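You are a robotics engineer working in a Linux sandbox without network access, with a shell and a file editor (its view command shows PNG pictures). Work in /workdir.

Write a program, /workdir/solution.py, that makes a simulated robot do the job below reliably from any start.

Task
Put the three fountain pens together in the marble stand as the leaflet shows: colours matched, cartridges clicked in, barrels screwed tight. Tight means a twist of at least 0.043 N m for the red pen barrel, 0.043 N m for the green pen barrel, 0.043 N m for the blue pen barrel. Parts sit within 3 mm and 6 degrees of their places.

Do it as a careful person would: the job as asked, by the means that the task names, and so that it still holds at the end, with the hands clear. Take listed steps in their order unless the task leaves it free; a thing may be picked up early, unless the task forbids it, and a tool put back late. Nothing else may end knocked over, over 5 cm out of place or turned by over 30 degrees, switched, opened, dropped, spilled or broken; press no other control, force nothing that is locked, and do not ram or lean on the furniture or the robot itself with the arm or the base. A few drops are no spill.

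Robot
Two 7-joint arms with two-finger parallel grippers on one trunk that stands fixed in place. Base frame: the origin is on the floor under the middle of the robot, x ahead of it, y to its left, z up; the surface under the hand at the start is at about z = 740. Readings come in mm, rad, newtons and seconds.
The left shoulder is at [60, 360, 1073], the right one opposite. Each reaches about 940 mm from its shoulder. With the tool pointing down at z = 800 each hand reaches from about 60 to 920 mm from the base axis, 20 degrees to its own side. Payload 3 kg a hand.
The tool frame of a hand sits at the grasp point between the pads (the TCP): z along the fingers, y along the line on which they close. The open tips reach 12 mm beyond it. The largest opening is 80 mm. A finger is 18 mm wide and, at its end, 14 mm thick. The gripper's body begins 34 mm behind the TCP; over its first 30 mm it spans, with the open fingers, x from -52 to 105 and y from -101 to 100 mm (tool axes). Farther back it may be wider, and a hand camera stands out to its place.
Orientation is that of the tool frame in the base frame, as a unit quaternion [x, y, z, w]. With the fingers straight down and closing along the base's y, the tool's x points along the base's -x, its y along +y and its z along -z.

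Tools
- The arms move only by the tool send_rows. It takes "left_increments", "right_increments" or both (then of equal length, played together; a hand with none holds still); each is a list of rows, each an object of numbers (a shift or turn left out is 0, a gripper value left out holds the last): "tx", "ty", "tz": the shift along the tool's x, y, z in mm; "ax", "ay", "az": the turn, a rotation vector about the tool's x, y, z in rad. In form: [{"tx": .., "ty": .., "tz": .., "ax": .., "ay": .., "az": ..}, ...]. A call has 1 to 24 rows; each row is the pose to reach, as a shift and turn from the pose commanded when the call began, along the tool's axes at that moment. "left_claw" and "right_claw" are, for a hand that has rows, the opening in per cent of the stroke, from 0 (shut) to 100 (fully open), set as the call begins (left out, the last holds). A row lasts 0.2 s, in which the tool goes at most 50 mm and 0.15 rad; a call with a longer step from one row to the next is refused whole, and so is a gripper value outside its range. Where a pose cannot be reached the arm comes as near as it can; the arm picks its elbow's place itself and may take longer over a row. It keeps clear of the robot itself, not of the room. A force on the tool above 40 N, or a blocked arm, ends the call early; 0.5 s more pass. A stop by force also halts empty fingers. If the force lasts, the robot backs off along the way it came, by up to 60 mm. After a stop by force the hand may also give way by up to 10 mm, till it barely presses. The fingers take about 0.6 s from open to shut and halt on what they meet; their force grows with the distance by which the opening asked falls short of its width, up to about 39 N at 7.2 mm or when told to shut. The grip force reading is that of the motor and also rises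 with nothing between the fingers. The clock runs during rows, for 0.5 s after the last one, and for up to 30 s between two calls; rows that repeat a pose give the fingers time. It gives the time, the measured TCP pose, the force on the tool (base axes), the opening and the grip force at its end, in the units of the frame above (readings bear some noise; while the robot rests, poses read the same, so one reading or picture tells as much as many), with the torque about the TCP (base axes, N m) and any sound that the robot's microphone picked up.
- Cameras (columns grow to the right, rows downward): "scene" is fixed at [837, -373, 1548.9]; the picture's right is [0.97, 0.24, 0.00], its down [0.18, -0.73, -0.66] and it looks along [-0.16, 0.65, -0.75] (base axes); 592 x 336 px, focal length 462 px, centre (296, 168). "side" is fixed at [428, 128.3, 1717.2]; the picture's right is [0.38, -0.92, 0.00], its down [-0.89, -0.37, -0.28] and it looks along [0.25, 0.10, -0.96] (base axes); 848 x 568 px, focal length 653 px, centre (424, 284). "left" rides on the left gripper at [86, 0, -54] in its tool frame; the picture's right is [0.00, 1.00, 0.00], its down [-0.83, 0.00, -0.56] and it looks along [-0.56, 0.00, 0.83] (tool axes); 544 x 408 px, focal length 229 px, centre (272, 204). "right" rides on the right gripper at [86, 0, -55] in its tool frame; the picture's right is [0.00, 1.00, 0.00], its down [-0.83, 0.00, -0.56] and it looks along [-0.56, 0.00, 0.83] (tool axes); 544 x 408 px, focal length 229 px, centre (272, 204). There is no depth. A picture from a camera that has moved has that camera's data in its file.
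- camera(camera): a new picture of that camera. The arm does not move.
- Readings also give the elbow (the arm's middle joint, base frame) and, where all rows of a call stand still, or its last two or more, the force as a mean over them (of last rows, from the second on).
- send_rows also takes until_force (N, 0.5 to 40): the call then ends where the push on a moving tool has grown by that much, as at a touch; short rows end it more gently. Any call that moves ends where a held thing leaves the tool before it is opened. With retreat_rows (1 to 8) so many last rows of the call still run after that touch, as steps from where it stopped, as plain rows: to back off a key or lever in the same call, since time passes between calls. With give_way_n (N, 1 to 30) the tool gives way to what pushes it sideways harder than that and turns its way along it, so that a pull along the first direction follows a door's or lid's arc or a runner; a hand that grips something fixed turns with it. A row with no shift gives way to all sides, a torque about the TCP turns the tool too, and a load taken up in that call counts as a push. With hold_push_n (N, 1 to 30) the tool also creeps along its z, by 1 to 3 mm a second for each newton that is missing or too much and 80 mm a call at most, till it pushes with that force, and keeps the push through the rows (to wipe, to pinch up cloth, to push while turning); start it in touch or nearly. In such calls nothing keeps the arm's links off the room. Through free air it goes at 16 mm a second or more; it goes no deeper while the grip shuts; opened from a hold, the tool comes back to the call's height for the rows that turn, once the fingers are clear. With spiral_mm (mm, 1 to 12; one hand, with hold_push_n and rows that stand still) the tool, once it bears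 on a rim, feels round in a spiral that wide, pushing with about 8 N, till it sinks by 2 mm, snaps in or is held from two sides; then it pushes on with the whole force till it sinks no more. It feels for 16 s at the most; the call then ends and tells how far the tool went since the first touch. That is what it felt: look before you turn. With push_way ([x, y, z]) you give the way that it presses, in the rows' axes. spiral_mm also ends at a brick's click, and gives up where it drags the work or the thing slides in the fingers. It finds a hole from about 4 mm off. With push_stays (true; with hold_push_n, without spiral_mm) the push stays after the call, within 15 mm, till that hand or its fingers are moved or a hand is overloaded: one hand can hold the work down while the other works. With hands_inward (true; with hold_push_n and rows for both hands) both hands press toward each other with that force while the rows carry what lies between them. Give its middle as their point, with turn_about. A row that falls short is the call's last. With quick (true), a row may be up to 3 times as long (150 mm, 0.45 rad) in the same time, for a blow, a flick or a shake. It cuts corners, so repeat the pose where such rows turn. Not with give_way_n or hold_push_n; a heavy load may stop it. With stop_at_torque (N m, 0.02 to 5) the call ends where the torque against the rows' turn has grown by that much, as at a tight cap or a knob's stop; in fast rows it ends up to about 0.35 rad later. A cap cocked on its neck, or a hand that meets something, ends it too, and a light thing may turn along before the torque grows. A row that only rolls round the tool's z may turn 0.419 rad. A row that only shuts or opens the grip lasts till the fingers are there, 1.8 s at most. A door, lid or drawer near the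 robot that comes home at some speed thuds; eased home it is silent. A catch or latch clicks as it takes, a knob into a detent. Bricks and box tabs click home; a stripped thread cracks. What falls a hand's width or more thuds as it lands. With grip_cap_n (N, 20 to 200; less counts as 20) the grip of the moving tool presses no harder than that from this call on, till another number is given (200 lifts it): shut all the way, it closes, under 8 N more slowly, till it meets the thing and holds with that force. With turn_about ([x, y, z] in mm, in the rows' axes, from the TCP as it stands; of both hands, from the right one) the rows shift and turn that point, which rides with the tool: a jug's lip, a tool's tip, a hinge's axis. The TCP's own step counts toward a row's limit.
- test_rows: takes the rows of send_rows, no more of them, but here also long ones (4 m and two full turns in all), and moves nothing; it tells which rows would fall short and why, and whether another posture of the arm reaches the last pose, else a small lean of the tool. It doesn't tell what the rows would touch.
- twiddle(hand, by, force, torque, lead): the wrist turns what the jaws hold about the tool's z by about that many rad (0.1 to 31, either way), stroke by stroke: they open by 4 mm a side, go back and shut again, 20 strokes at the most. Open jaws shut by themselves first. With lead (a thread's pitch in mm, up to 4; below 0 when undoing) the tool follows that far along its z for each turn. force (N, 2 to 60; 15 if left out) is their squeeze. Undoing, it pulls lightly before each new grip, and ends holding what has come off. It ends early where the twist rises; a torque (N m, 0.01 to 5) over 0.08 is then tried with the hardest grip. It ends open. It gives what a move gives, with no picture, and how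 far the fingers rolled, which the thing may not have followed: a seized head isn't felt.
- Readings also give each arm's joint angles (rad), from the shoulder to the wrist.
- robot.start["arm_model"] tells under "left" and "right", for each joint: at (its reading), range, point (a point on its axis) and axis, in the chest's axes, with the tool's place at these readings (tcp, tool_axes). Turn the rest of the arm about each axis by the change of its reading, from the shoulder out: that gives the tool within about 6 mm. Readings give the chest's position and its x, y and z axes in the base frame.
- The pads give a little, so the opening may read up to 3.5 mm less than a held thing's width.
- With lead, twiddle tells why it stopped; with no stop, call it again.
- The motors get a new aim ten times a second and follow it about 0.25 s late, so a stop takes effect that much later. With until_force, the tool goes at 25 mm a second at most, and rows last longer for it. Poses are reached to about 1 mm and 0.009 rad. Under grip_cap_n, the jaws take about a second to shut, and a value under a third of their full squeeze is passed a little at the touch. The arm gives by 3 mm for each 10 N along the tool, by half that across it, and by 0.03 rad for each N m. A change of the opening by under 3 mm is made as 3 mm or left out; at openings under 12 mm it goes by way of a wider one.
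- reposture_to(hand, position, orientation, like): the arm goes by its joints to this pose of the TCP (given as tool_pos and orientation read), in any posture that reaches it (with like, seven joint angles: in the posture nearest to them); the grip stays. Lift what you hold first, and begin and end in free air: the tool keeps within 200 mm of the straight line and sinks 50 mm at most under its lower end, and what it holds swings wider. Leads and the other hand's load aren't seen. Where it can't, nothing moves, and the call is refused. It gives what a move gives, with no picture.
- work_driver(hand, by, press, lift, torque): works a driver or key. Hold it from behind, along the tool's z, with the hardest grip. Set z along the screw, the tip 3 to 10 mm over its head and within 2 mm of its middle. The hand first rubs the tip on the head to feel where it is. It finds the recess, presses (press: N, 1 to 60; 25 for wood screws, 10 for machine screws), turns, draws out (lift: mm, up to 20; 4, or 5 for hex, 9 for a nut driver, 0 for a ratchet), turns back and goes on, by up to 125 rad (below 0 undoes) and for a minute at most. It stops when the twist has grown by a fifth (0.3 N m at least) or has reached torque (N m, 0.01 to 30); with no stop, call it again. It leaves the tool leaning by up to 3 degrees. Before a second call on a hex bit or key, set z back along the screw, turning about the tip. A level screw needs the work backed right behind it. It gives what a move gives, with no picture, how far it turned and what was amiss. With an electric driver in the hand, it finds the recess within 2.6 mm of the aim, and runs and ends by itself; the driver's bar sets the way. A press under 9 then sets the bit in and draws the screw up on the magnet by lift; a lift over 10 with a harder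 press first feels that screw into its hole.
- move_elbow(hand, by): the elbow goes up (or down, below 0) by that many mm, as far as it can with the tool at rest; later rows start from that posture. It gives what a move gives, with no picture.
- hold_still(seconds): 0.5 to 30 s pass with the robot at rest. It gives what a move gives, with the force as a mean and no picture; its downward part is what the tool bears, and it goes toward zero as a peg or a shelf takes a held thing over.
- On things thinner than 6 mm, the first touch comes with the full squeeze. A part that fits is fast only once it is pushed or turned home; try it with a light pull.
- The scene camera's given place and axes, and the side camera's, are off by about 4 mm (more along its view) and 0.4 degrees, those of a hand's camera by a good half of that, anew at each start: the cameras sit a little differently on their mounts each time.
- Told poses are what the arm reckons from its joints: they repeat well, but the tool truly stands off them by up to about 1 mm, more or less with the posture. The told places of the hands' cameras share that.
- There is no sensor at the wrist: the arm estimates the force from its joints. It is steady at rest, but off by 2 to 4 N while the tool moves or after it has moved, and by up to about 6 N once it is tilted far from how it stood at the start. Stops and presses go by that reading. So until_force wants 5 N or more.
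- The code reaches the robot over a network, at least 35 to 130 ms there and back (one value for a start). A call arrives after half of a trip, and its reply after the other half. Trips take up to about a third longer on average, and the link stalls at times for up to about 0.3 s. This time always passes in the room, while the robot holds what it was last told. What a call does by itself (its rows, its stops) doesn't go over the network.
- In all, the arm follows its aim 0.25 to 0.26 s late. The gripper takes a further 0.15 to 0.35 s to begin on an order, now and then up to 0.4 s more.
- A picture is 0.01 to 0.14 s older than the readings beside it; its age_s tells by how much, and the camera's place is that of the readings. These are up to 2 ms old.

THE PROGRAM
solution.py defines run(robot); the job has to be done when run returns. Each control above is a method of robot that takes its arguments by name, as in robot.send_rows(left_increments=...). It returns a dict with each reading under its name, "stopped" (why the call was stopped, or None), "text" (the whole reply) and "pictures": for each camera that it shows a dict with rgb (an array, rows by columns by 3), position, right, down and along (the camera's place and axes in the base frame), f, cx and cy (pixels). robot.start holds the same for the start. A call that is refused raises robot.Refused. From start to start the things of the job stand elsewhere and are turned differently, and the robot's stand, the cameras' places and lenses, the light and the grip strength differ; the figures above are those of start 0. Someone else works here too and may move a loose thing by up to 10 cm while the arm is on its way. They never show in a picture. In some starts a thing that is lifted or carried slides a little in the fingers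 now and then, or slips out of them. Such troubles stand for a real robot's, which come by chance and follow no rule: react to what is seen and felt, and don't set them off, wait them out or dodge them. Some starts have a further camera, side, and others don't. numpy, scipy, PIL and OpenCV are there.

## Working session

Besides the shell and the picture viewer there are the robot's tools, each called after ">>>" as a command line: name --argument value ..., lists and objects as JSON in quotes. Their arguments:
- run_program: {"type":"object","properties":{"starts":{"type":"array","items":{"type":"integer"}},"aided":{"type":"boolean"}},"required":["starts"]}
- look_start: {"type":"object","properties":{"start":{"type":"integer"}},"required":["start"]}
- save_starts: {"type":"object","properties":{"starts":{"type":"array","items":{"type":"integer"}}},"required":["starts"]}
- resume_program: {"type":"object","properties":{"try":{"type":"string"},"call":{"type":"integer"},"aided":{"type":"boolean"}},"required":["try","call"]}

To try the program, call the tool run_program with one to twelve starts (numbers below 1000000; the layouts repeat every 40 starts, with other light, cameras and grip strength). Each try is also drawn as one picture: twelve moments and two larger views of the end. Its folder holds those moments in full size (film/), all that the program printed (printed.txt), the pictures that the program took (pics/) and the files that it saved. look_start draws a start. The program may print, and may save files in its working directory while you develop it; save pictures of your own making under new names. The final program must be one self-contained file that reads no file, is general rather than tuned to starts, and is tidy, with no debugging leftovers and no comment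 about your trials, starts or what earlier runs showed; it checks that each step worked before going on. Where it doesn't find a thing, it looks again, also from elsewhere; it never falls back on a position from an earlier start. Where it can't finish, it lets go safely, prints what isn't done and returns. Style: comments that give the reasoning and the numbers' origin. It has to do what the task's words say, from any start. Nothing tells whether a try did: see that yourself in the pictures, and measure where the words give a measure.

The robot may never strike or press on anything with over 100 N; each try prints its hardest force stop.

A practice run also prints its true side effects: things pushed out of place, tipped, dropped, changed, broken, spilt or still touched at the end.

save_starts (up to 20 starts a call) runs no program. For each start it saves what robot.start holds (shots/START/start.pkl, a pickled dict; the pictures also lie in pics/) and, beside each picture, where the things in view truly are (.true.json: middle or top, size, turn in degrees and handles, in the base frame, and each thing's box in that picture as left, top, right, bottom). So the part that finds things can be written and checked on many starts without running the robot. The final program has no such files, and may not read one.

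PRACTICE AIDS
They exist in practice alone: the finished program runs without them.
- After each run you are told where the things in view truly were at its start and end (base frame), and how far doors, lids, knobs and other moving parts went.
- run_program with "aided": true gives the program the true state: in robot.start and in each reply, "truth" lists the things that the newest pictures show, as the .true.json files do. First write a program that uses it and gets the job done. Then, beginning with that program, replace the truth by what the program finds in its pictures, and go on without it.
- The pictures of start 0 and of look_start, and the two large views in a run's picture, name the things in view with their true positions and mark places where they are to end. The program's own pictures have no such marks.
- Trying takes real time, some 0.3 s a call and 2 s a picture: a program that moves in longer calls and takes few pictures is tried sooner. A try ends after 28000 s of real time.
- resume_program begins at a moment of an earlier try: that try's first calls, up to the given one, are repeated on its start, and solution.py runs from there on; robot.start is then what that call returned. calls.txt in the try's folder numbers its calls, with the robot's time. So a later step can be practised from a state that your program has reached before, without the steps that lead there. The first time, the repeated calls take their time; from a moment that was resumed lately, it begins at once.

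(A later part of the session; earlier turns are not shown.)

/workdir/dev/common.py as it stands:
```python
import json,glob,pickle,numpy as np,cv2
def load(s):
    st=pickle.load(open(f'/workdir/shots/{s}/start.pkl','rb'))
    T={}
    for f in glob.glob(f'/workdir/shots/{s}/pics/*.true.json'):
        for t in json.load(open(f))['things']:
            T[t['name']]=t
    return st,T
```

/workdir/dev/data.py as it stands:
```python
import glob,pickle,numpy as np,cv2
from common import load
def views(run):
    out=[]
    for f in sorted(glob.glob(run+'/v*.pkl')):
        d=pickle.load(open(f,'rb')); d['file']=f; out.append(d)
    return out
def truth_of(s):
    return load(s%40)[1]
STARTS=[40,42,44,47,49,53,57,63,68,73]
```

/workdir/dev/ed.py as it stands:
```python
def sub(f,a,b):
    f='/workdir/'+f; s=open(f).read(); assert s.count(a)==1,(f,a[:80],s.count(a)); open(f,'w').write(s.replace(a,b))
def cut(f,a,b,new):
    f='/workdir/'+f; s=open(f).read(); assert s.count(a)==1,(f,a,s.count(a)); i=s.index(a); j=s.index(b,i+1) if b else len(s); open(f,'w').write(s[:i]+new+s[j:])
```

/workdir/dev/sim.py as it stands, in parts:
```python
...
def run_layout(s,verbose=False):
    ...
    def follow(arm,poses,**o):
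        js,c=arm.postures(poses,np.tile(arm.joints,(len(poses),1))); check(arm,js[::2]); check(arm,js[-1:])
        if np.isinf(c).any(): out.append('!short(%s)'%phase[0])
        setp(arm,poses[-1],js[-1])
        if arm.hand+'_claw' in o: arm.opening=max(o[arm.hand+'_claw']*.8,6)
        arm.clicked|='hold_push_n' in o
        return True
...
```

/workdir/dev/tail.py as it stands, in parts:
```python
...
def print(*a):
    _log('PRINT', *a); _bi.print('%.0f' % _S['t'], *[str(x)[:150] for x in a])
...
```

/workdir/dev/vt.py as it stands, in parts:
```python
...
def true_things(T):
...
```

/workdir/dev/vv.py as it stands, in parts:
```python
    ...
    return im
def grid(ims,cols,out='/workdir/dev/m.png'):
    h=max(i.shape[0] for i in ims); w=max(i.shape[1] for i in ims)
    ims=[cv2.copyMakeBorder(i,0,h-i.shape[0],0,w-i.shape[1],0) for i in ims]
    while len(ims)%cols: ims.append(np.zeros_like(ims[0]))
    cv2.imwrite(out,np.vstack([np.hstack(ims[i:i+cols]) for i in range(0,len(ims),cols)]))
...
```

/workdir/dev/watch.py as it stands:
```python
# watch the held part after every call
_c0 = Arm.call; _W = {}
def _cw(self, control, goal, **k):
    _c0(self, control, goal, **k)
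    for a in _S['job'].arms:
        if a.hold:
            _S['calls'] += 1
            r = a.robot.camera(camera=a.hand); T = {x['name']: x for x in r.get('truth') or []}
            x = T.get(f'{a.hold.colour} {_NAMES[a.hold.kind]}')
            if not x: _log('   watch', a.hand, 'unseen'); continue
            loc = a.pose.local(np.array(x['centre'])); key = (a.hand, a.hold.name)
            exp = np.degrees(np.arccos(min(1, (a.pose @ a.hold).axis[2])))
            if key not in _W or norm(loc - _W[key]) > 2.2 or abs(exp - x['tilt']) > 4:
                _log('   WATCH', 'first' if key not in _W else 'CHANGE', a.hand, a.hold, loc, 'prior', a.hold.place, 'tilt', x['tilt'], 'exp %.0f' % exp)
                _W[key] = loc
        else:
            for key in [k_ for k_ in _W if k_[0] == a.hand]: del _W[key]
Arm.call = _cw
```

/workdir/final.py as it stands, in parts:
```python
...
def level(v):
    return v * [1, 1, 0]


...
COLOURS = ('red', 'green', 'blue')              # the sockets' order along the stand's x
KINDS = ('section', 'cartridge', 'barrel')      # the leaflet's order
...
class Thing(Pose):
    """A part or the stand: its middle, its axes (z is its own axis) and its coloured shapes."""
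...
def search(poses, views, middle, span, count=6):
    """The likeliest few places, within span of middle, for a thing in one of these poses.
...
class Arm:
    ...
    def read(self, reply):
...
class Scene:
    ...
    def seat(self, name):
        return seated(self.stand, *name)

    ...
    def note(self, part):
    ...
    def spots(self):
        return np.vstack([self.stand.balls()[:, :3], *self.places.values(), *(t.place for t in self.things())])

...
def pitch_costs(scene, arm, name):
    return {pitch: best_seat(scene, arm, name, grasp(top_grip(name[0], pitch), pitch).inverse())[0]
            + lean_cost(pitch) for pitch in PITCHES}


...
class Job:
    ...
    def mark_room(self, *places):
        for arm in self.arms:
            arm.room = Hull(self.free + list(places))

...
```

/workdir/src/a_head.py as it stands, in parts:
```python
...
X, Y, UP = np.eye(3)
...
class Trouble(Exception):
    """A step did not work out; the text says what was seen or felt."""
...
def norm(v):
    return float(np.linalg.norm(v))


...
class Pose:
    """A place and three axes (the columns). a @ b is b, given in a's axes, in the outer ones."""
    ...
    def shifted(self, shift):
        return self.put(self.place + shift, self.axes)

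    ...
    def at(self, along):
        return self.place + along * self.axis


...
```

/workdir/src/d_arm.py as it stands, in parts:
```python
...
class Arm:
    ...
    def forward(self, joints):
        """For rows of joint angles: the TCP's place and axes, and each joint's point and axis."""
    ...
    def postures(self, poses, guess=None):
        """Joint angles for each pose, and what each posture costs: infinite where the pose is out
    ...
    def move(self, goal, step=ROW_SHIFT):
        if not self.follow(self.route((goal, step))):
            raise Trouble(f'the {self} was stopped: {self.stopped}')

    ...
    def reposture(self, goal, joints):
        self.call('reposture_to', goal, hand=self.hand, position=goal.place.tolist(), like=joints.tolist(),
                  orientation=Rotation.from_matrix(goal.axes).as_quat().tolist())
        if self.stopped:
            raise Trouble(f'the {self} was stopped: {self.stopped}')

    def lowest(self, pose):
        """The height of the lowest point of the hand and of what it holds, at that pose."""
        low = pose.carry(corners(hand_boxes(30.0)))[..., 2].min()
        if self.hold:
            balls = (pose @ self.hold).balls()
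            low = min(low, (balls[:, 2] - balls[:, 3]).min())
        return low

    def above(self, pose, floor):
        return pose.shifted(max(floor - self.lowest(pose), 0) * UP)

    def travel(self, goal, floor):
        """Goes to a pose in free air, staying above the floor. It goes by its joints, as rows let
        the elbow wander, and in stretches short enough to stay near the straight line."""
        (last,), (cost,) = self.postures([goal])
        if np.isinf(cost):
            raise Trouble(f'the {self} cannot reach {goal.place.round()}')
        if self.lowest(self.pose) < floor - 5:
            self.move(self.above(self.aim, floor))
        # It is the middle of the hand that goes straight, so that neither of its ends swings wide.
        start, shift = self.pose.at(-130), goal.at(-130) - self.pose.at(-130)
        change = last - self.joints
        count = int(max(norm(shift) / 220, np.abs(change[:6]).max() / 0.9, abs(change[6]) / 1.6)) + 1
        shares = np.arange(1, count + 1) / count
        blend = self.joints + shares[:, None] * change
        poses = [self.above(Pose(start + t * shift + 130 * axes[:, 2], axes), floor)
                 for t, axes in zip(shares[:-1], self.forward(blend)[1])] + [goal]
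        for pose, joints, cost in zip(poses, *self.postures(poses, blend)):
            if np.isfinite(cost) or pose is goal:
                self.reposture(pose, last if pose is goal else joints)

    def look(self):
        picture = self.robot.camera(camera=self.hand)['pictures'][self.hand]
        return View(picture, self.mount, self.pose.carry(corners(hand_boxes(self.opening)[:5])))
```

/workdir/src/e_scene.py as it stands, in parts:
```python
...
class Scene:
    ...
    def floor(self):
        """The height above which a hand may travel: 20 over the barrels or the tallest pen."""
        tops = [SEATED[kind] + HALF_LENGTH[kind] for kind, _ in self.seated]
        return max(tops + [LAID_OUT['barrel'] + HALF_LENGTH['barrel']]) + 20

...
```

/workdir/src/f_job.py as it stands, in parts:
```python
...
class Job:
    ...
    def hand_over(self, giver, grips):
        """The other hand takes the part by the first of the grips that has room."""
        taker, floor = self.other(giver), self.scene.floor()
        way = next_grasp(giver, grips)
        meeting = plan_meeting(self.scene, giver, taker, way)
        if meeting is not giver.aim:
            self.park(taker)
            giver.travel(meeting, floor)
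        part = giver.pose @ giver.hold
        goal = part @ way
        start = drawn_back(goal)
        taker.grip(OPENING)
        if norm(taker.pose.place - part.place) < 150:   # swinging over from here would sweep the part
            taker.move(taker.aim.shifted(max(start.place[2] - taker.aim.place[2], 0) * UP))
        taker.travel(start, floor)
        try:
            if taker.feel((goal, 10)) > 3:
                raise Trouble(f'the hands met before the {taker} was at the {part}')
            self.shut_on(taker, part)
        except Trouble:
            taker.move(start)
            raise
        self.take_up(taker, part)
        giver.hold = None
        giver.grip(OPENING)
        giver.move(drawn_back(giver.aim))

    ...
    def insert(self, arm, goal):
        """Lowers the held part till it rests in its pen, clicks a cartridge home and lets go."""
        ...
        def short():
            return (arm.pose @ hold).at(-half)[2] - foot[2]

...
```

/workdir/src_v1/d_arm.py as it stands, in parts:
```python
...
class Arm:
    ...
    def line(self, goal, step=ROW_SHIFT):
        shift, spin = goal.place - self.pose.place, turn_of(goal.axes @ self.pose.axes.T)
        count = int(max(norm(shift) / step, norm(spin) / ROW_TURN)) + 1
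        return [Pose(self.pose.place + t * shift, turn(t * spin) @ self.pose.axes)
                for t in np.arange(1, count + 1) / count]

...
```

```bash
cd /workdir; cat > /tmp/e3.py <<'E'
import sys; sys.path.insert(0,'/workdir/dev')
from ed import *
A='src/d_arm.py'
cut(A,"    def travel(self","    def look(self",'''    def travel(self, goal, floor, back=130.0):
        """Goes to a pose in free air, staying above the floor. It goes by its joints, as rows let
        the elbow wander, and in stretches short enough to keep the point that far back from the
        TCP near a straight line. With the hand's middle, neither of its ends swings wide."""
        (last,), (cost,) = self.postures([goal])
        if np.isinf(cost):
            raise Trouble(f'the {self} cannot reach {goal.place.round()}')
        if self.lowest(self.pose) < floor - 5:
            self.move(self.above(self.aim, floor))
        start, shift = self.pose.at(-back), goal.at(-back) - self.pose.at(-back)
        change = last - self.joints
        count = int(max(norm(shift) / 220, np.abs(change[:6]).max() / 0.9, abs(change[6]) / 1.6,
                        norm(goal.axis - self.pose.axis) / 0.5)) + 1
        shares = np.arange(1, count + 1) / count
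        blend = self.joints + shares[:, None] * change
        poses = [self.above(Pose(start + t * shift + back * axes[:, 2], axes), floor + 15)  # the way sags
                 for t, axes in zip(shares[:-1], self.forward(blend)[1])] + [goal]
        for pose, joints, cost in zip(poses, *self.postures(poses, blend)):
            if np.isfinite(cost) or pose is goal:
                self.reposture(pose, last if pose is goal else joints)

''')
sub('src/f_job.py',"""        if norm(taker.pose.place - part.place) < 150:   # swinging over from here would sweep the part
            taker.move(taker.aim.shifted(max(start.place[2] - taker.aim.place[2], 0) * UP))
        taker.travel(start, floor)
""","""        if norm(taker.pose.place - part.place) < 150:   # its fingers must go round the part
            taker.move(taker.aim.shifted(max(start.place[2] - taker.aim.place[2], 0) * UP))
            taker.travel(start, floor, back=0.0)
        else:
            taker.travel(start, floor)
""")
D='dev/sim.py'
sub(D,"js,c=arm.postures(poses,np.tile(arm.joints,(len(poses),1)));","""js=arm.joints[None]; c=[0]
        for i in range(0,len(poses),9):
            a,b=arm.postures(poses[i:i+9],np.tile(js[-1],(len(poses[i:i+9]),1))); js=np.vstack([js,a]); c=np.r_[c,b]
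        pass;""")
sub(D,"out.append('!short(%s)'%phase[0])","out.append('!short(%s)'%phase[0]) if '!short(%s)'%phase[0] not in out else 0")
E
python3 /tmp/e3.py; sh dev/build.sh dev/watch.py; cd dev; (python3 sim.py 7 23 4 25 > s1.txt 2>&1 &  python3 sim.py 9 35 0 38 > s2.txt 2>&1; wait); cut -c1-320 s1.txt s2.txt
```

```text
1458 final.py
7 wall 130(l pick:sg) lever 113(l ~pick:sg) table 28(l pick:sg) kit 23(r ~park) load 32(l ~hand_over:sg) 34s 
23 wall 74(l ~hand_over:sg) lever 36(l ~hand_over:sg) table 35(r pick:sg) kit 23(r ~park) load 30(r ~hand_over:sg) 35s 
4 wall 33(l ~survey:) lever 16(l ~survey:) table 59(l pick:sb) kit 20(l ~pick:bg) load 32(l ~hand_over:sb) 43s 
25 wall 8(l pick:sg) lever 26(l ~survey:) table 36(l pick:sg) kit 23(l ~pick:bb) load 31(l ~hand_over:sg) 35s 
9 wall 127(r ~pick:sg) lever 88(l ~insert:sb) table 44(r screw:br) kit 3(r ~pick:bg) load 27(r ~hand_over:sb) 35s !short(screw:br)
35 wall 44(l ~hand_over:sr) lever 49(l ~insert:sr) table 37(r pick:sg) kit 23(r ~pick:bb) load 32(r ~hand_over:sb) 34s 
0 wall 52(l pick:sg) lever 101(l pick:sg) table 36(l pick:sg) kit 21(l ~pick:cr) load 32(l ~hand_over:sb) 36s 
38 wall 12(l screw:bb) lever 48(l ~survey:) table 51(l pick:sg) kit 23(l ~park) load 32(l ~hand_over:sb) 42s 
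```

```bash
cd /workdir/dev; cat > t.py <<'E'
from common import load
exec(open('/workdir/final.py').read())
from vt import true_things
out=[]
for s in range(40):
    st,T=load(s)
    class R: start=st
    j=Job(R); sc=j.scene
    TT=[Thing(t.kind,t.colour,t.place,t.axes,t.sunk) for t in true_things(T)]
    sc.stand=TT[0]
    for t in TT[1:]: sc.note(t)
    j.mark_room(*sc.spots())
    c=max(COLOURS,key=lambda c:min(norm(level(sc.seat(('section',c)).place-a.shoulder)) for a in j.arms))
    out.append((round(min(norm(level(sc.seat(('section',c)).place-a.shoulder)) for a in j.arms)),s,[round(float(min(min(pitch_costs(sc,a,(k,c)).values()) for a in j.arms)),1) for k in KINDS]))
print(sorted(out)[-12:])
E
nohup python3 t.py > t.txt 2>&1 &
```

```text
(no output)
```

>>> run_program --starts '[0,1,3,4,6,7,9,12,23,25]' --aided true

```text
start 0: the program ran to its end; ended at 1017 s after 630 calls; force stops 0; side effects: none; picture: runs/020_start0/film.png
truly, at the start (base frame, mm): marble pen stand middle [797.0, 98.0, 771.0], turned 96.0 degrees; red nib section middle [732.0, 311.0, 761.0], turned -104.0 degrees; green nib section middle [756.0, 408.0, 761.0], turned -104.0 degrees; blue nib section middle [744.0, 359.0, 761.0], turned -104.0 degrees; red ink cartridge middle [666.0, 93.0, 775.0], turned -178.0 degrees; red pen barrel middle [718.0, 44.0, 805.0], turned -178.0 degrees; green ink cartridge middle [668.0, 43.0, 775.0], turned -178.0 degrees; green pen barrel middle [714.0, 144.0, 805.0], turned -178.0 degrees; blue ink cartridge middle [664.0, 143.0, 775.0], turned -178.0 degrees; blue pen barrel middle [716.0, 94.0, 805.0], turned -178.0 degrees; shop door lever middle [389.0, 572.0, 1021.0], turned to -0.0 degrees (shut 0.0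, open 40.0); dispenser cheek middle [670.0, -225.0, 766.0], turned -97.0 degrees; dispenser cheek middle [705.0, -165.0, 766.0], turned -83.0 degrees; spindle knob middle [670.0, -320.0, 756.0], turned -180.0 degrees; tape rail middle [800.0, -200.0, 752.0], turned -95.0 degrees; tape spindle middle [670.0, -420.0, 809.0], turned -180.0 degrees
truly, at the end (base frame, mm): marble pen stand middle [797.0, 98.0, 771.0], turned 96.0 degrees; red nib section middle [804.0, 31.0, 797.0], turned 82.0 degrees; green nib section middle [797.0, 98.0, 797.0], turned 101.0 degrees; blue nib section middle [790.0, 166.0, 797.0], turned 84.0 degrees; red ink cartridge middle [804.0, 31.0, 846.0], turned -13.0 degrees; red pen barrel middle [804.0, 31.0, 860.0], turned -43.0 degrees; green ink cartridge middle [797.0, 98.0, 846.0], turned -55.0 degrees; green pen barrel middle [797.0, 98.0, 860.0], turned 35.0 degrees; blue ink cartridge middle [790.0, 166.0, 846.0], turned 32.0 degrees; blue pen barrel middle [790.0, 166.0, 860.0], turned -6.0 degrees; shop door lever middle [389.0, 572.0, 1021.0], turned to -0.0 degrees (shut 0.0, open 40.0); tape spindle middle [670.0, -420.0, 809.0], turned -180.0 degrees; spindle knob middle [670.0, -320.0, 756.0], turned -180.0 degrees; dispenser cheek middle [670.0, -225.0, 766.0], turned -97.0 degrees; dispenser cheek middle [705.0, -165.0, 766.0], turned -83.0 degrees
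truly, parts that move: shop door lever turns from 0 (shut) to 40 (open) degrees: -0 at the start, -0 to -0 on the way, -0 at the end
1017 all three pens are put together
end t=1017 calls=630 pics=60 real=1474 cpu=41

start 1: the program ran to its end; ended at 1047 s after 690 calls; force stops 0; side effects: none; picture: runs/020_start1/film.png
truly, at the start (base frame, mm): marble pen stand middle [737.0, 251.0, 771.0], turned 85.0 degrees; red nib section middle [627.0, 165.0, 761.0], turned -93.0 degrees; green nib section middle [632.0, 265.0, 761.0], turned -93.0 degrees; blue nib section middle [630.0, 215.0, 761.0], turned -93.0 degrees; red ink cartridge middle [685.0, 4.0, 775.0], turned -160.0 degrees; red pen barrel middle [749.0, -26.0, 805.0], turned -160.0 degrees; green ink cartridge middle [703.0, -43.0, 775.0], turned -160.0 degrees; green pen barrel middle [715.0, 68.0, 805.0], turned -160.0 degrees; blue ink cartridge middle [668.0, 51.0, 775.0], turned -160.0 degrees; blue pen barrel middle [732.0, 21.0, 805.0], turned -160.0 degrees; shop door lever middle [389.0, 572.0, 1021.0], turned to -0.0 degrees (shut 0.0, open 40.0); dispenser cheek middle [705.0, -165.0, 766.0], turned -83.0 degrees; dispenser cheek middle [670.0, -225.0, 766.0], turned -97.0 degrees; spindle knob middle [670.0, -320.0, 756.0], turned 180.0 degrees; tape rail middle [800.0, -200.0, 752.0], turned -95.0 degrees; tape spindle middle [670.0, -420.0, 809.0], turned 180.0 degrees
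truly, at the end (base frame, mm): marble pen stand middle [737.0, 250.0, 771.0], turned 85.0 degrees; red nib section middle [730.0, 183.0, 797.0], turned 149.0 degrees; green nib section middle [737.0, 250.0, 797.0], turned 117.0 degrees; blue nib section middle [744.0, 318.0, 797.0], turned 165.0 degrees; red ink cartridge middle [730.0, 183.0, 846.0], turned 34.0 degrees; red pen barrel middle [730.0, 183.0, 860.0], turned 60.0 degrees; green ink cartridge middle [737.0, 250.0, 846.0], turned 39.0 degrees; green pen barrel middle [737.0, 250.0, 860.0], turned -17.0 degrees; blue ink cartridge middle [744.0, 318.0, 846.0], turned 86.0 degrees; blue pen barrel middle [744.0, 318.0, 860.0], turned 90.0 degrees; shop door lever middle [389.0, 572.0, 1021.0], turned to -0.0 degrees (shut 0.0, open 40.0); tape spindle middle [670.0, -420.0, 809.0], turned 180.0 degrees; spindle knob middle [670.0, -320.0, 756.0], turned 180.0 degrees; pen rest middle [638.0, 213.0, 749.0], turned -93.0 degrees; dispenser cheek middle [670.0, -225.0, 766.0], turned -97.0 degrees; dispenser cheek middle [705.0, -165.0, 766.0], turned -83.0 degrees
truly, parts that move: shop door lever turns from 0 (shut) to 40 (open) degrees: -0 at the start, -0 to -0 on the way, -0 at the end
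287 the red cartridge came to rest 11 mm above its seat
462 the red barrel came to rest 55 mm above its seat
495 the red barrel came to rest 10 mm above its seat
523 the red barrel came to rest 11 mm above its seat
1047 all three pens are put together
end t=1047 calls=690 pics=80 real=1711 cpu=57

start 3: the program ran to its end; ended at 873 s after 562 calls; force stops 0; side effects: none; picture: runs/020_start3/film.png
truly, at the start (base frame, mm): marble pen stand middle [800.0, 274.0, 771.0], turned 71.0 degrees; red nib section middle [663.0, 354.0, 761.0], turned -97.0 degrees; green nib section middle [675.0, 453.0, 761.0], turned -97.0 degrees; blue nib section middle [669.0, 403.0, 761.0], turned -97.0 degrees; red ink cartridge middle [586.0, 182.0, 775.0], turned 169.0 degrees; red pen barrel middle [625.0, 124.0, 805.0], turned 169.0 degrees; green ink cartridge middle [576.0, 133.0, 775.0], turned 169.0 degrees; green pen barrel middle [644.0, 222.0, 805.0], turned 169.0 degrees; blue ink cartridge middle [595.0, 231.0, 775.0], turned 169.0 degrees; blue pen barrel middle [635.0, 173.0, 805.0], turned 169.0 degrees; shop door lever middle [389.0, 622.0, 1021.0], turned to -0.0 degrees (shut 0.0, open 40.0); dispenser cheek middle [705.0, -115.0, 766.0], turned -83.0 degrees; dispenser cheek middle [670.0, -175.0, 766.0], turned -97.0 degrees; shop door middle [100.0, 622.0, 999.0], turned to 0.0 degrees (shut 0.0, open 100.0); tape rail middle [800.0, -150.0, 752.0], turned -95.0 degrees; peg block middle [610.0, 178.0, 759.0], turned -101.0 degrees
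truly, at the end (base frame, mm): marble pen stand middle [800.0, 274.0, 771.0], turned 71.0 degrees; red nib section middle [778.0, 210.0, 797.0], turned 101.0 degrees; green nib section middle [800.0, 274.0, 797.0], turned 81.0 degrees; blue nib section middle [822.0, 338.0, 797.0], turned 138.0 degrees; red ink cartridge middle [778.0, 210.0, 846.0], turned 17.0 degrees; red pen barrel middle [778.0, 210.0, 860.0], turned -5.0 degrees; green ink cartridge middle [800.0, 274.0, 846.0], turned -10.0 degrees; green pen barrel middle [800.0, 274.0, 860.0], turned -8.0 degrees; blue ink cartridge middle [822.0, 338.0, 846.0], turned 92.0 degrees; blue pen barrel middle [822.0, 338.0, 860.0], turned -11.0 degrees; shop door lever middle [389.0, 622.0, 1021.0], turned to -0.0 degrees (shut 0.0, open 40.0); peg block middle [610.0, 178.0, 759.0], turned -101.0 degrees; tape spindle middle [670.0, -370.0, 809.0], turned -180.0 degrees; pen rest middle [678.0, 403.0, 749.0], turned -97.0 degrees; dispenser cheek middle [670.0, -175.0, 766.0], turned -97.0 degrees; spindle knob middle [670.0, -270.0, 756.0], turned -180.0 degrees
truly, parts that move: shop door lever turns from 0 (shut) to 40 (open) degrees: -0 at the start, -0 to -0 on the way, -0 at the end; shop door turns from 0 (shut) to 100 (open) degrees: 0 at the start, 0 to 0 on the way, 0 at the end
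873 all three pens are put together
end t=873 calls=562 pics=60 real=1300 cpu=42

start 4: the program ran to its end; ended at 868 s after 559 calls; force stops 0; side effects: none; picture: runs/020_start4/film.png
truly, at the start (base frame, mm): marble pen stand middle [792.0, 423.0, 771.0], turned -81.0 degrees; red nib section middle [566.0, 329.0, 761.0], turned -102.0 degrees; green nib section middle [586.0, 427.0, 761.0], turned -102.0 degrees; blue nib section middle [576.0, 378.0, 761.0], turned -102.0 degrees; red ink cartridge middle [720.0, 218.0, 775.0], turned 146.0 degrees; red pen barrel middle [733.0, 149.0, 805.0], turned 146.0 degrees; green ink cartridge middle [692.0, 177.0, 775.0], turned 146.0 degrees; green pen barrel middle [789.0, 231.0, 805.0], turned 146.0 degrees; blue ink cartridge middle [748.0, 259.0, 775.0], turned 146.0 degrees; blue pen barrel middle [761.0, 190.0, 805.0], turned 146.0 degrees; shop door lever middle [389.0, 672.0, 1021.0], turned to -0.0 degrees (shut 0.0, open 40.0); dispenser cheek middle [670.0, -125.0, 766.0], turned -97.0 degrees; dispenser cheek middle [705.0, -65.0, 766.0], turned -83.0 degrees; pen rest middle [585.0, 376.0, 749.0], turned -102.0 degrees; spindle knob middle [670.0, -220.0, 756.0], turned 180.0 degrees; shop door middle [100.0, 672.0, 999.0], turned to 0.0 degrees (shut 0.0, open 100.0)
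truly, at the end (base frame, mm): marble pen stand middle [793.0, 423.0, 771.0], turned -81.0 degrees; red nib section middle [782.0, 490.0, 797.0], turned 166.0 degrees; green nib section middle [792.0, 423.0, 797.0], turned 80.0 degrees; blue nib section middle [803.0, 356.0, 797.0], turned 107.0 degrees; red ink cartridge middle [782.0, 490.0, 846.0], turned 74.0 degrees; red pen barrel middle [782.0, 490.0, 860.0], turned 103.0 degrees; green ink cartridge middle [792.0, 423.0, 846.0], turned -46.0 degrees; green pen barrel middle [792.0, 423.0, 860.0], turned -9.0 degrees; blue ink cartridge middle [803.0, 356.0, 846.0], turned 68.0 degrees; blue pen barrel middle [803.0, 356.0, 860.0], turned 67.0 degrees; pen rest middle [585.0, 375.0, 749.0], turned -102.0 degrees; shop door lever middle [389.0, 672.0, 1021.0], turned to -0.0 degrees (shut 0.0, open 40.0); tape spindle middle [670.0, -320.0, 809.0], turned 180.0 degrees; spindle knob middle [670.0, -220.0, 756.0], turned 180.0 degrees; dispenser cheek middle [670.0, -125.0, 766.0], turned -97.0 degrees
truly, parts that move: shop door lever turns from 0 (shut) to 40 (open) degrees: -0 at the start, -0 to -0 on the way, -0 at the end; shop door turns from 0 (shut) to 100 (open) degrees: 0 at the start, 0 to 0 on the way, 0 at the end
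868 all three pens are put together
end t=868 calls=559 pics=60 real=1212 cpu=48

start 6: the program ran to its end; ended at 1056 s after 669 calls; force stops 0; side effects: none; picture: runs/020_start6/film.png
truly, at the start (base frame, mm): marble pen stand middle [798.0, 94.0, 771.0], turned 69.0 degrees; red nib section middle [666.0, 249.0, 761.0], turned -89.0 degrees; green nib section middle [664.0, 349.0, 761.0], turned -89.0 degrees; blue nib section middle [665.0, 299.0, 761.0], turned -89.0 degrees; red ink cartridge middle [593.0, 78.0, 775.0], turned -150.0 degrees; red pen barrel middle [661.0, 60.0, 805.0], turned -150.0 degrees; green ink cartridge middle [618.0, 34.0, 775.0], turned -150.0 degrees; green pen barrel middle [610.0, 146.0, 805.0], turned -150.0 degrees; blue ink cartridge middle [567.0, 121.0, 775.0], turned -150.0 degrees; blue pen barrel middle [636.0, 103.0, 805.0], turned -150.0 degrees; shop door lever middle [389.0, 572.0, 1021.0], turned to -0.0 degrees (shut 0.0, open 40.0); dispenser cheek middle [705.0, -165.0, 766.0], turned -83.0 degrees; dispenser cheek middle [670.0, -225.0, 766.0], turned -97.0 degrees; pen rest middle [674.0, 299.0, 749.0], turned -89.0 degrees; peg block middle [614.0, 90.0, 759.0], turned -60.0 degrees; spindle knob middle [670.0, -320.0, 756.0], turned 180.0 degrees
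truly, at the end (base frame, mm): marble pen stand middle [797.0, 94.0, 771.0], turned 69.0 degrees; red nib section middle [773.0, 31.0, 797.0], turned 138.0 degrees; green nib section middle [797.0, 95.0, 797.0], turned 134.0 degrees; blue nib section middle [822.0, 158.0, 797.0], turned -147.0 degrees; red ink cartridge middle [773.0, 31.0, 846.0], turned 95.0 degrees; red pen barrel middle [773.0, 31.0, 860.0], turned 125.0 degrees; green ink cartridge middle [797.0, 95.0, 846.0], turned 27.0 degrees; green pen barrel middle [797.0, 95.0, 860.0], turned 85.0 degrees; blue ink cartridge middle [822.0, 158.0, 846.0], turned 127.0 degrees; blue pen barrel middle [822.0, 158.0, 860.0], turned -25.0 degrees; tape spindle middle [670.0, -420.0, 809.0], turned 180.0 degrees; spindle knob middle [670.0, -320.0, 756.0], turned 180.0 degrees; dispenser cheek middle [670.0, -225.0, 766.0], turned -97.0 degrees; pen rest middle [674.0, 301.0, 749.0], turned -89.0 degrees; peg block middle [614.0, 91.0, 759.0], turned -60.0 degrees; dispenser cheek middle [705.0, -165.0, 766.0], turned -83.0 degrees
truly, parts that move: shop door lever turns from 0 (shut) to 40 (open) degrees: -0 at the start, -0 to -0 on the way, -0 at the end
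1056 all three pens are put together
end t=1056 calls=669 pics=66 real=1533 cpu=52

start 7: the program ran to its end; ended at 939 s after 748 calls; force stops 0; side effects: none; picture: runs/020_start7/film.png
truly, at the start (base frame, mm): marble pen stand middle [846.0, -211.0, 771.0], turned 53.0 degrees; red nib section middle [783.0, -52.0, 761.0], turned -138.0 degrees; green nib section middle [857.0, 15.0, 761.0], turned -138.0 degrees; blue nib section middle [820.0, -19.0, 761.0], turned -138.0 degrees; red ink cartridge middle [640.0, -188.0, 775.0], turned 114.0 degrees; red pen barrel middle [615.0, -255.0, 805.0], turned 114.0 degrees; green ink cartridge middle [594.0, -209.0, 775.0], turned 114.0 degrees; green pen barrel middle [706.0, -213.0, 805.0], turned 114.0 degrees; blue ink cartridge middle [685.0, -168.0, 775.0], turned 114.0 degrees; blue pen barrel middle [660.0, -234.0, 805.0], turned 114.0 degrees; dispenser cheek middle [527.0, -421.0, 766.0], turned -142.0 degrees; spindle knob middle [460.0, -488.0, 756.0], turned 135.0 degrees; dispenser cheek middle [594.0, -403.0, 766.0], turned -128.0 degrees; tape spindle middle [389.0, -559.0, 809.0], turned 135.0 degrees; shop door lever middle [891.0, 342.0, 1021.0], turned to -0.0 degrees (shut 0.0, open 40.0); peg block middle [650.0, -211.0, 759.0], turned -156.0 degrees
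truly, at the end (base frame, mm): marble pen stand middle [846.0, -211.0, 771.0], turned 53.0 degrees; red nib section middle [805.0, -266.0, 797.0], turned 37.0 degrees; green nib section middle [847.0, -212.0, 797.0], turned 149.0 degrees; blue nib section middle [888.0, -157.0, 797.0], turned -105.0 degrees; red ink cartridge middle [805.0, -266.0, 846.0], turned -33.0 degrees; red pen barrel middle [805.0, -266.0, 860.0], turned -113.0 degrees; green ink cartridge middle [802.0, -196.0, 744.0], turned -15.0 degrees; green pen barrel middle [705.0, -213.0, 805.0], turned 115.0 degrees; blue ink cartridge middle [888.0, -157.0, 846.0], turned -140.0 degrees; blue pen barrel middle [888.0, -157.0, 862.0], turned 37.0 degrees; dispenser cheek middle [527.0, -421.0, 766.0], turned -142.0 degrees; shop door middle [687.0, 546.0, 999.0], turned to 0.0 degrees (shut 0.0, open 100.0); dispenser cheek middle [594.0, -403.0, 766.0], turned -128.0 degrees; spindle knob middle [460.0, -488.0, 756.0], turned 135.0 degrees; tape spindle middle [389.0, -559.0, 809.0], turned 135.0 degrees; peg block middle [650.0, -211.0, 759.0], turned -155.0 degrees
truly, parts that move: shop door lever turns from 0 (shut) to 40 (open) degrees: -0 at the start, -0 to -0 on the way, -0 at the end; shop door turns from 0 (shut) to 100 (open) degrees: 0 at the start, 0 to 0 on the way, 0 at the end
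369 the green cartridge came to rest 10 mm above its seat
407 the green cartridge came to rest -33 mm above its seat
431 the green cartridge came to rest -7 mm above its seat
455 the green cartridge came to rest -7 mm above its seat
479 the green cartridge came to rest -7 mm above its seat
503 the green cartridge came to rest -7 mm above its seat
594 the right hand could not move: row 1 steps farther than a row can; nothing moved
627 the right hand could not move: row 1 steps farther than a row can; nothing moved
660 the right hand could not move: row 1 steps farther than a row can; nothing moved
693 the right hand could not move: row 1 steps farther than a row can; nothing moved
725 the right hand could not move: row 1 steps farther than a row can; nothing moved
758 the right hand could not move: row 1 steps farther than a row can; nothing moved
939 not done: green cartridge, green barrel, blue barrel
end t=939 calls=748 pics=103 real=1317 cpu=68

start 9: the program ran to its end; ended at 1144 s after 765 calls; force stops 0; side effects: none; picture: runs/020_start9/film.png
truly, at the start (base frame, mm): marble pen stand middle [911.0, -183.0, 771.0], turned -178.0 degrees; red nib section middle [695.0, -104.0, 761.0], turned -139.0 degrees; green nib section middle [770.0, -38.0, 761.0], turned -139.0 degrees; blue nib section middle [732.0, -71.0, 761.0], turned -139.0 degrees; red ink cartridge middle [570.0, -259.0, 775.0], turned 135.0 degrees; red pen barrel middle [569.0, -330.0, 805.0], turned 135.0 degrees; green ink cartridge middle [534.0, -294.0, 775.0], turned 135.0 degrees; green pen barrel middle [641.0, -259.0, 805.0], turned 135.0 degrees; blue ink cartridge middle [606.0, -224.0, 775.0], turned 135.0 degrees; blue pen barrel middle [605.0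, -295.0, 805.0], turned 135.0 degrees; shop door lever middle [821.0, 271.0, 1021.0], turned to -0.0 degrees (shut 0.0, open 40.0); dispenser cheek middle [456.0, -491.0, 766.0], turned -142.0 degrees; dispenser cheek middle [523.0, -474.0, 766.0], turned -128.0 degrees; pen rest middle [738.0, -78.0, 749.0], turned -139.0 degrees; peg block middle [588.0, -277.0, 759.0], turned -135.0 degrees; spindle knob middle [389.0, -559.0, 756.0], turned 135.0 degrees
truly, at the end (base frame, mm): marble pen stand middle [834.0, -202.0, 771.0], turned 180.0 degrees; red nib section middle [902.0, -202.0, 797.0], turned -84.0 degrees; green nib section middle [834.0, -202.0, 797.0], turned -159.0 degrees; blue nib section middle [766.0, -202.0, 797.0], turned 100.0 degrees; red ink cartridge middle [902.0, -202.0, 846.0], turned -180.0 degrees; red pen barrel middle [902.0, -202.0, 863.0], turned 113.0 degrees; green ink cartridge middle [834.0, -202.0, 846.0], turned 106.0 degrees; green pen barrel middle [834.0, -202.0, 860.0], turned 63.0 degrees; blue ink cartridge middle [766.0, -202.0, 846.0], turned 3.0 degrees; blue pen barrel middle [766.0, -202.0, 860.0], turned 48.0 degrees; shop door middle [617.0, 475.0, 999.0], turned to 0.0 degrees (shut 0.0, open 100.0); peg block middle [587.0, -277.0, 759.0], turned -135.0 degrees; dispenser cheek middle [523.0, -474.0, 766.0], turned -128.0 degrees; dispenser cheek middle [456.0, -491.0, 766.0], turned -142.0 degrees; spindle knob middle [389.0, -559.0, 756.0], turned 135.0 degrees; shop door lever middle [821.0, 271.0, 1021.0], turned to -0.0 degrees (shut 0.0, open 40.0)
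truly, parts that move: shop door lever turns from 0 (shut) to 40 (open) degrees: -0 at the start, -0 to -0 on the way, -0 at the end; shop door turns from 0 (shut) to 100 (open) degrees: 0 at the start, 0 to 0 on the way, 0 at the end
195 the red section is not in its pen
537 the red barrel is not in its pen
567 the right hand could not move: row 1 steps farther than a row can; nothing moved
599 the right hand could not move: row 1 steps farther than a row can; nothing moved
630 the right hand could not move: row 1 steps farther than a row can; nothing moved
662 the right hand could not move: row 1 steps farther than a row can; nothing moved
694 the right hand could not move: row 1 steps farther than a row can; nothing moved
979 the stand is not where it was
1144 not done: red barrel
end t=1144 calls=765 pics=107 real=1483 cpu=64

start 12: the program ran to its end; ended at 998 s after 625 calls; force stops 0; side effects: none; picture: runs/020_start12/film.png
truly, at the start (base frame, mm): marble pen stand middle [803.0, 175.0, 771.0], turned 108.0 degrees; red nib section middle [741.0, 348.0, 761.0], turned -61.0 degrees; green nib section middle [693.0, 436.0, 761.0], turned -61.0 degrees; blue nib section middle [717.0, 392.0, 761.0], turned -61.0 degrees; red ink cartridge middle [635.0, 91.0, 775.0], turned 171.0 degrees; red pen barrel middle [677.0, 34.0, 805.0], turned 171.0 degrees; green ink cartridge middle [628.0, 41.0, 775.0], turned 171.0 degrees; green pen barrel middle [692.0, 133.0, 805.0], turned 171.0 degrees; blue ink cartridge middle [642.0, 140.0, 775.0], turned 171.0 degrees; blue pen barrel middle [684.0, 83.0, 805.0], turned 171.0 degrees; shop door lever middle [389.0, 572.0, 1021.0], turned to -0.0 degrees (shut 0.0, open 40.0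); dispenser cheek middle [670.0, -225.0, 766.0], turned -97.0 degrees; dispenser cheek middle [705.0, -165.0, 766.0], turned -83.0 degrees; pen rest middle [725.0, 396.0, 749.0], turned -61.0 degrees; spindle knob middle [670.0, -320.0, 756.0], turned 180.0 degrees; peg block middle [660.0, 87.0, 759.0], turned -99.0 degrees
truly, at the end (base frame, mm): marble pen stand middle [803.0, 174.0, 771.0], turned 108.0 degrees; red nib section middle [823.0, 110.0, 797.0], turned 83.0 degrees; green nib section middle [803.0, 174.0, 797.0], turned 75.0 degrees; blue nib section middle [782.0, 239.0, 797.0], turned 134.0 degrees; red ink cartridge middle [823.0, 110.0, 846.0], turned 20.0 degrees; red pen barrel middle [823.0, 110.0, 860.0], turned -33.0 degrees; green ink cartridge middle [803.0, 174.0, 846.0], turned 1.0 degrees; green pen barrel middle [803.0, 174.0, 860.0], turned -40.0 degrees; blue ink cartridge middle [782.0, 239.0, 846.0], turned 86.0 degrees; blue pen barrel middle [782.0, 239.0, 860.0], turned 26.0 degrees; shop door lever middle [389.0, 572.0, 1021.0], turned to -0.0 degrees (shut 0.0, open 40.0); dispenser cheek middle [670.0, -225.0, 766.0], turned -97.0 degrees; spindle knob middle [670.0, -320.0, 756.0], turned 180.0 degrees; tape spindle middle [670.0, -420.0, 809.0], turned 180.0 degrees; pen rest middle [725.0, 397.0, 749.0], turned -61.0 degrees; dispenser cheek middle [705.0, -165.0, 766.0], turned -83.0 degrees
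truly, parts that move: shop door lever turns from 0 (shut) to 40 (open) degrees: -0 at the start, -0 to -0 on the way, -0 at the end
811 the blue barrel came to rest 57 mm above its seat
998 all three pens are put together
end t=998 calls=625 pics=65 real=1528 cpu=49

start 23: the program ran to its end; ended at 830 s after 589 calls; force stops 0; side effects: none; picture: runs/020_start23/film.png
truly, at the start (base frame, mm): marble pen stand middle [670.0, -447.0, 771.0], turned 60.0 degrees; red nib section middle [740.0, -177.0, 761.0], turned -103.0 degrees; green nib section middle [763.0, -80.0, 761.0], turned -103.0 degrees; blue nib section middle [751.0, -129.0, 761.0], turned -103.0 degrees; red ink cartridge middle [537.0, -253.0, 775.0], turned 138.0 degrees; red pen barrel middle [541.0, -323.0, 805.0], turned 138.0 degrees; green ink cartridge middle [503.0, -290.0, 775.0], turned 138.0 degrees; green pen barrel middle [607.0, -249.0, 805.0], turned 138.0 degrees; blue ink cartridge middle [570.0, -215.0, 775.0], turned 138.0 degrees; blue pen barrel middle [574.0, -286.0, 805.0], turned 138.0 degrees; dispenser cheek middle [385.0, -562.0, 766.0], turned -142.0 degrees; dispenser cheek middle [453.0, -544.0, 766.0], turned -128.0 degrees; spindle knob middle [318.0, -629.0, 756.0], turned 135.0 degrees; tape spindle middle [247.0, -700.0, 809.0], turned 135.0 degrees; tape rail middle [495.0, -636.0, 752.0], turned -140.0 degrees; peg block middle [555.0, -269.0, 759.0], turned -132.0 degrees
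truly, at the end (base frame, mm): marble pen stand middle [670.0, -447.0, 771.0], turned 60.0 degrees; red nib section middle [636.0, -505.0, 797.0], turned -150.0 degrees; green nib section middle [670.0, -447.0, 797.0], turned 106.0 degrees; blue nib section middle [704.0, -388.0, 797.0], turned 107.0 degrees; red ink cartridge middle [636.0, -505.0, 846.0], turned 106.0 degrees; red pen barrel middle [636.0, -505.0, 863.0], turned 78.0 degrees; green ink cartridge middle [670.0, -447.0, 846.0], turned 3.0 degrees; green pen barrel middle [670.0, -447.0, 860.0], turned -26.0 degrees; blue ink cartridge middle [704.0, -388.0, 846.0], turned 32.0 degrees; blue pen barrel middle [704.0, -388.0, 860.0], turned -27.0 degrees; shop door middle [546.0, 404.0, 999.0], turned to 0.0 degrees (shut 0.0, open 100.0); peg block middle [555.0, -269.0, 759.0], turned -132.0 degrees; shop door lever middle [750.0, 200.0, 1021.0], turned to -0.0 degrees (shut 0.0, open 40.0); dispenser cheek middle [453.0, -544.0, 766.0], turned -128.0 degrees; dispenser cheek middle [385.0, -562.0, 766.0], turned -142.0 degrees
truly, parts that move: shop door turns from 0 (shut) to 100 (open) degrees: 0 at the start, 0 to 0 on the way, 0 at the end; shop door lever turns from 0 (shut) to 40 (open) degrees: -0 at the start, -0 to -0 on the way, -0 at the end
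722 the stand is not where it was
742 the stand is not where it was
762 the stand is not where it was
783 the stand is not where it was
803 the stand is not where it was
824 the stand is not where it was
830 not done: red barrel
end t=830 calls=589 pics=78 real=1155 cpu=54

start 25: the program ran to its end; ended at 896 s after 595 calls; force stops 0; side effects: none; picture: runs/020_start25/film.png
truly, at the start (base frame, mm): marble pen stand middle [780.0, 235.0, 771.0], turned 128.0 degrees; red nib section middle [736.0, 405.0, 761.0], turned -73.0 degrees; green nib section middle [707.0, 500.0, 761.0], turned -73.0 degrees; blue nib section middle [721.0, 453.0, 761.0], turned -73.0 degrees; red ink cartridge middle [572.0, 100.0, 775.0], turned 175.0 degrees; red pen barrel middle [617.0, 46.0, 805.0], turned 175.0 degrees; green ink cartridge middle [568.0, 50.0, 775.0], turned 175.0 degrees; green pen barrel middle [627.0, 145.0, 805.0], turned 175.0 degrees; blue ink cartridge middle [577.0, 150.0, 775.0], turned 175.0 degrees; blue pen barrel middle [622.0, 95.0, 805.0], turned 175.0 degrees; shop door lever middle [389.0, 622.0, 1021.0], turned to -0.0 degrees (shut 0.0, open 40.0); peg block middle [597.0, 98.0, 759.0], turned -95.0 degrees; pen rest middle [730.0, 455.0, 749.0], turned -73.0 degrees; shop door middle [100.0, 622.0, 999.0], turned to 0.0 degrees (shut 0.0, open 100.0); dispenser cheek middle [705.0, -115.0, 766.0], turned -83.0 degrees; dispenser cheek middle [670.0, -175.0, 766.0], turned -97.0 degrees
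truly, at the end (base frame, mm): marble pen stand middle [780.0, 234.0, 771.0], turned 128.0 degrees; red nib section middle [822.0, 181.0, 797.0], turned 140.0 degrees; green nib section middle [780.0, 234.0, 797.0], turned 146.0 degrees; blue nib section middle [738.0, 288.0, 797.0], turned 112.0 degrees; red ink cartridge middle [822.0, 181.0, 846.0], turned 40.0 degrees; red pen barrel middle [822.0, 181.0, 860.0], turned 13.0 degrees; green ink cartridge middle [780.0, 234.0, 846.0], turned 58.0 degrees; green pen barrel middle [780.0, 234.0, 860.0], turned 30.0 degrees; blue ink cartridge middle [738.0, 288.0, 846.0], turned 15.0 degrees; blue pen barrel middle [738.0, 288.0, 860.0], turned 18.0 degrees; shop door lever middle [389.0, 622.0, 1021.0], turned to -0.0 degrees (shut 0.0, open 40.0); tape spindle middle [670.0, -370.0, 809.0], turned -180.0 degrees; peg block middle [597.0, 98.0, 759.0], turned -95.0 degrees; dispenser cheek middle [670.0, -175.0, 766.0], turned -97.0 degrees; spindle knob middle [670.0, -270.0, 756.0], turned -180.0 degrees
truly, parts that move: shop door lever turns from 0 (shut) to 40 (open) degrees: -0 at the start, -0 to -0 on the way, -0 at the end; shop door turns from 0 (shut) to 100 (open) degrees: 0 at the start, 0 to 0 on the way, 0 at the end
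896 all three pens are put together
end t=896 calls=595 pics=60 real=1345 cpu=44
```

```bash
cd /workdir/dev; cat t.txt; cat > tw.py <<'E'
import re,sys,glob,numpy as np
def strokes(f):
    out=[];cur=None;L=open(f).read().split('\n')
    for i,l in enumerate(L):
        if ' screw ' in l: cur=[l.split('screw')[1]]; out.append(cur)
        elif 'complete' in l: cur=None
        elif cur is not None and re.search(r'send \[\d+, (2\d|3\d)(\.0)?\]',l) and 'w 2' not in l:
            g=lambda l:float(re.search(r'Mz (\S+)',l).group(1))
            z=float(re.search(r'\] \[ *\S+ +\S+ +(\S+?) *\]',l).group(1))
            try: cur.append((g(l),g(L[i+1]),g(L[i+2]),z,g(L[i-1])))
            except: pass
    return out
if __name__=='__main__':
  for f in sys.argv[1:]:
    for s in strokes(f'/workdir/runs/{f}/log.txt'):
        if len(s)>3: print(f[-7:],s[0][9:13],' '.join('%3d'%(100*x[0]) for x in s[1:]),'|',' '.join('%3d'%(100*(x[0]-x[2])) for x in s[1:]) )
E
python3 tw.py 020_start{0,1,3,4,6,12,25}; grep -A14 " screw " ../runs/020_start3/log.txt | sed -n 9,15p | cut -c1-190
```

```text
[(783, 25, [0.8, 0.8, 0.8]), (786, 34, [0.8, 0.8, 0.8]), (787, 10, [0.8, 0.8, 0.8]), (789, 6, [0.8, 0.8, 0.8]), (789, 27, [0.8, 0.8, 0.8]), (795, 33, [0.8, 0.8, 0.8]), (795, 36, [0.8, 0.8, 0.8]), (804, 12, [1.3, 1.0, 1.1]), (808, 30, [1.5, 1.4, 1.5]), (814, 0, [2.0, 1.5, 1.5]), (851, 7, [2.3, 2.2, 2.2]), (936, 9, [inf, inf, inf])]
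_start0  red -23 -12  -8  -2  -8 -18 -13  -2   9   2   2  11 -21 -14   6 |  -2  -1 -12   3  -5 -17  -4   5   3  -3 -12  17  -9 -24  15
_start0  gre -13 -15 -10   0 -14 -13 -15   7  13 -15 -10   4  -8   7  -5  -2 -24  -4   1  -3   4   5 | -10 -15 -10  11  -1 -20 -18  10  13 -10 -23  -7   2  14 -10  15 -10  15  16  15   9  10
_start0  blu  -7   5   6 -13   1  -6 -19 -13   4   2  15 |  -8  16  18  -4 -16  -6   7  -6  10  20  10
_start1  red   0  19  11   9  14   5  17  20  22   4  11 | -15  -4   0  -7   3  -9  12  10   7  -1   2
_start1  gre   5  -4  20   8  23  14  12  11  23  12  26 |  -3  -8   0   0   8   0   4   6  15   3  12
_start1  blu  10   0  13  10   3  26  17  17  17  31   7 |  -9 -12  -3  -1   7  12   8   5   4  10  -3
_start3  blu   3   0  -1   7  18  11  13  12   4  20  16 |   7  -8  -5  -3  23   3   7  18 -13   9   3
_start3  gre  18  12  15   7   6  12   3  12   9  19   6 |  -3 -11  -8  -3   0   6 -10   9  -1   8  -1
_start3  red  13   8   1  -1   5  11  10   0  10  27  13 |   5   0   9 -10 -10  -8   8 -12   6  15   7
_start4  blu   1  -5  -1  -6 -11   0  -2   7   7   8  12 |  -1  -1   1   2  -6   5   0   3  -3  14   3
_start4  gre  -2  -1  -6  -4 -15  11   5  -3   7   2  10 |  -5  12 -11  -1  -3  11   4   0   2   4   8
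_start4  red   3  -7  16  -1   8   0   7  -1  11  12  13 |   4 -12   7  -1   2   1   6   1   3   3   3
_start6  blu   1   0  -1  -3   4  -4  -2  -6   4 -13   5  -3  -3   7  -2  15  23  -1   4   0  16   1   9  12 |  -7   8  12  -9   7   0   2   0  16  -3  16   7 -11   7   2  16  33  18   7   0  27   4  20  16
_start6  gre -19   8 -10  -5  12  -8  -7   2  -4  -6  -2 -10  -2   5   4  -2  -3   5   2   7   1  11 | -18  20  -8  -8  16 -15 -14  -5   1  -5  -5 -11   2   7   3   2  -6  10  -6   4   3  10
_start6  red  11   2   6  -3  -6  -3   1  12   4   0   4  11  -3 |   6   4   3  15  -9   8   3  11  14   1   8  23   0
start12  red  -6   5  -5   1   3  -2   0  10   2   2  10   2  -6   5  13 |   0   5   2   0   5   0   0   2   7   7   6   0   5  14   9
start12  gre   4   3  -3  13   7   4  14  -1  -4   0   9 |  -3  -1   5   6   4 -12   8   5  -3   6   6
start12  blu  20   7   5   1   9   8  19   9  12   4  15 |  11  -3  -6   5  -4   7  10   5  -4   9   7
start25  red   3  15 -11  -2   0  10   1  -1 -10   3   3   5   1  -5  16  10  10   2  11  25  13  11  10  -1 | -21  -9 -14  -6 -17   0  -4   1   0  -5   0   0  11   6   7  -1  15   4  -3  13  11  13  17  13
start25  gre  -2 -15  -2  -7  -3 -11  14   3  11 -10   5 | -16   0 -16   7 -11   0   1 -10  23 -10  -3
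start25  blu -17   0  -6   4  13  14  -8  -7  -3  12  -1 |  -6  -3   2  -5  14   6 -13  -3   8  18 -10
 398.0 #331   confirm OK stand@[801.2 273.5 762.5]/[ -0.   0. 100.] moved [-0.3  0.4 -0. ] a 0.83 l 0.40 ERR [ 1.2 -0.5 -8.5] true [800.0, 274.0, 771.0] tilt 0 yaw 71.0
 400.3 #332       l send [5, 8.0] [823.  337.8 890.5] z[  -0.    0. -100.] x[ 26. -97.  -0.] F [0.1 0.1 0.3] Mz 0.04 w 26.2 elb 308.9 q4 1.16
 401.5 #333       l send [1, 0.0] [823.  337.8 890.6] z[  -0.    0. -100.] x[ 26. -97.  -0.] F [0.3 0.1 0.4] Mz 0.03 w 14.3 elb 308.9 q4 1.16
 405.4 #334       l send [16, 20] [824.9 337.1 887.9] z[   1.   -0. -100.] x[-26.  97.  -1.] F [-2.5 -0.9 18.9] Mz 0.03 w 14.3 elb 369.0 q4 1.16
 406.2 #335       l send [1] [823.7 337.2 887.8] z[   0.   -0. -100.] x[-26.  97.  -0.] F [0.7 0.2 3. ] Mz -0.04 w 14.3 elb 368.9 q4 1.17
 407.8 #336       l send [1, 32.5] [823.7 337.3 887.8] z[   0.   -0. -100.] x[-26.  97.  -0.] F [ 0.2  0.6 -0.7] Mz -0.04 w 26.2 elb 368.9 q4 1.17
 412.5 #337       l repo [] [822.7 337.3 891.1] z[  -0.   -0. -100.] x[ 26. -97.   0.] F [ 0.2 -0.6 -0.8] Mz 0.06 w 26.2 elb 313.1 q4 1.16
```

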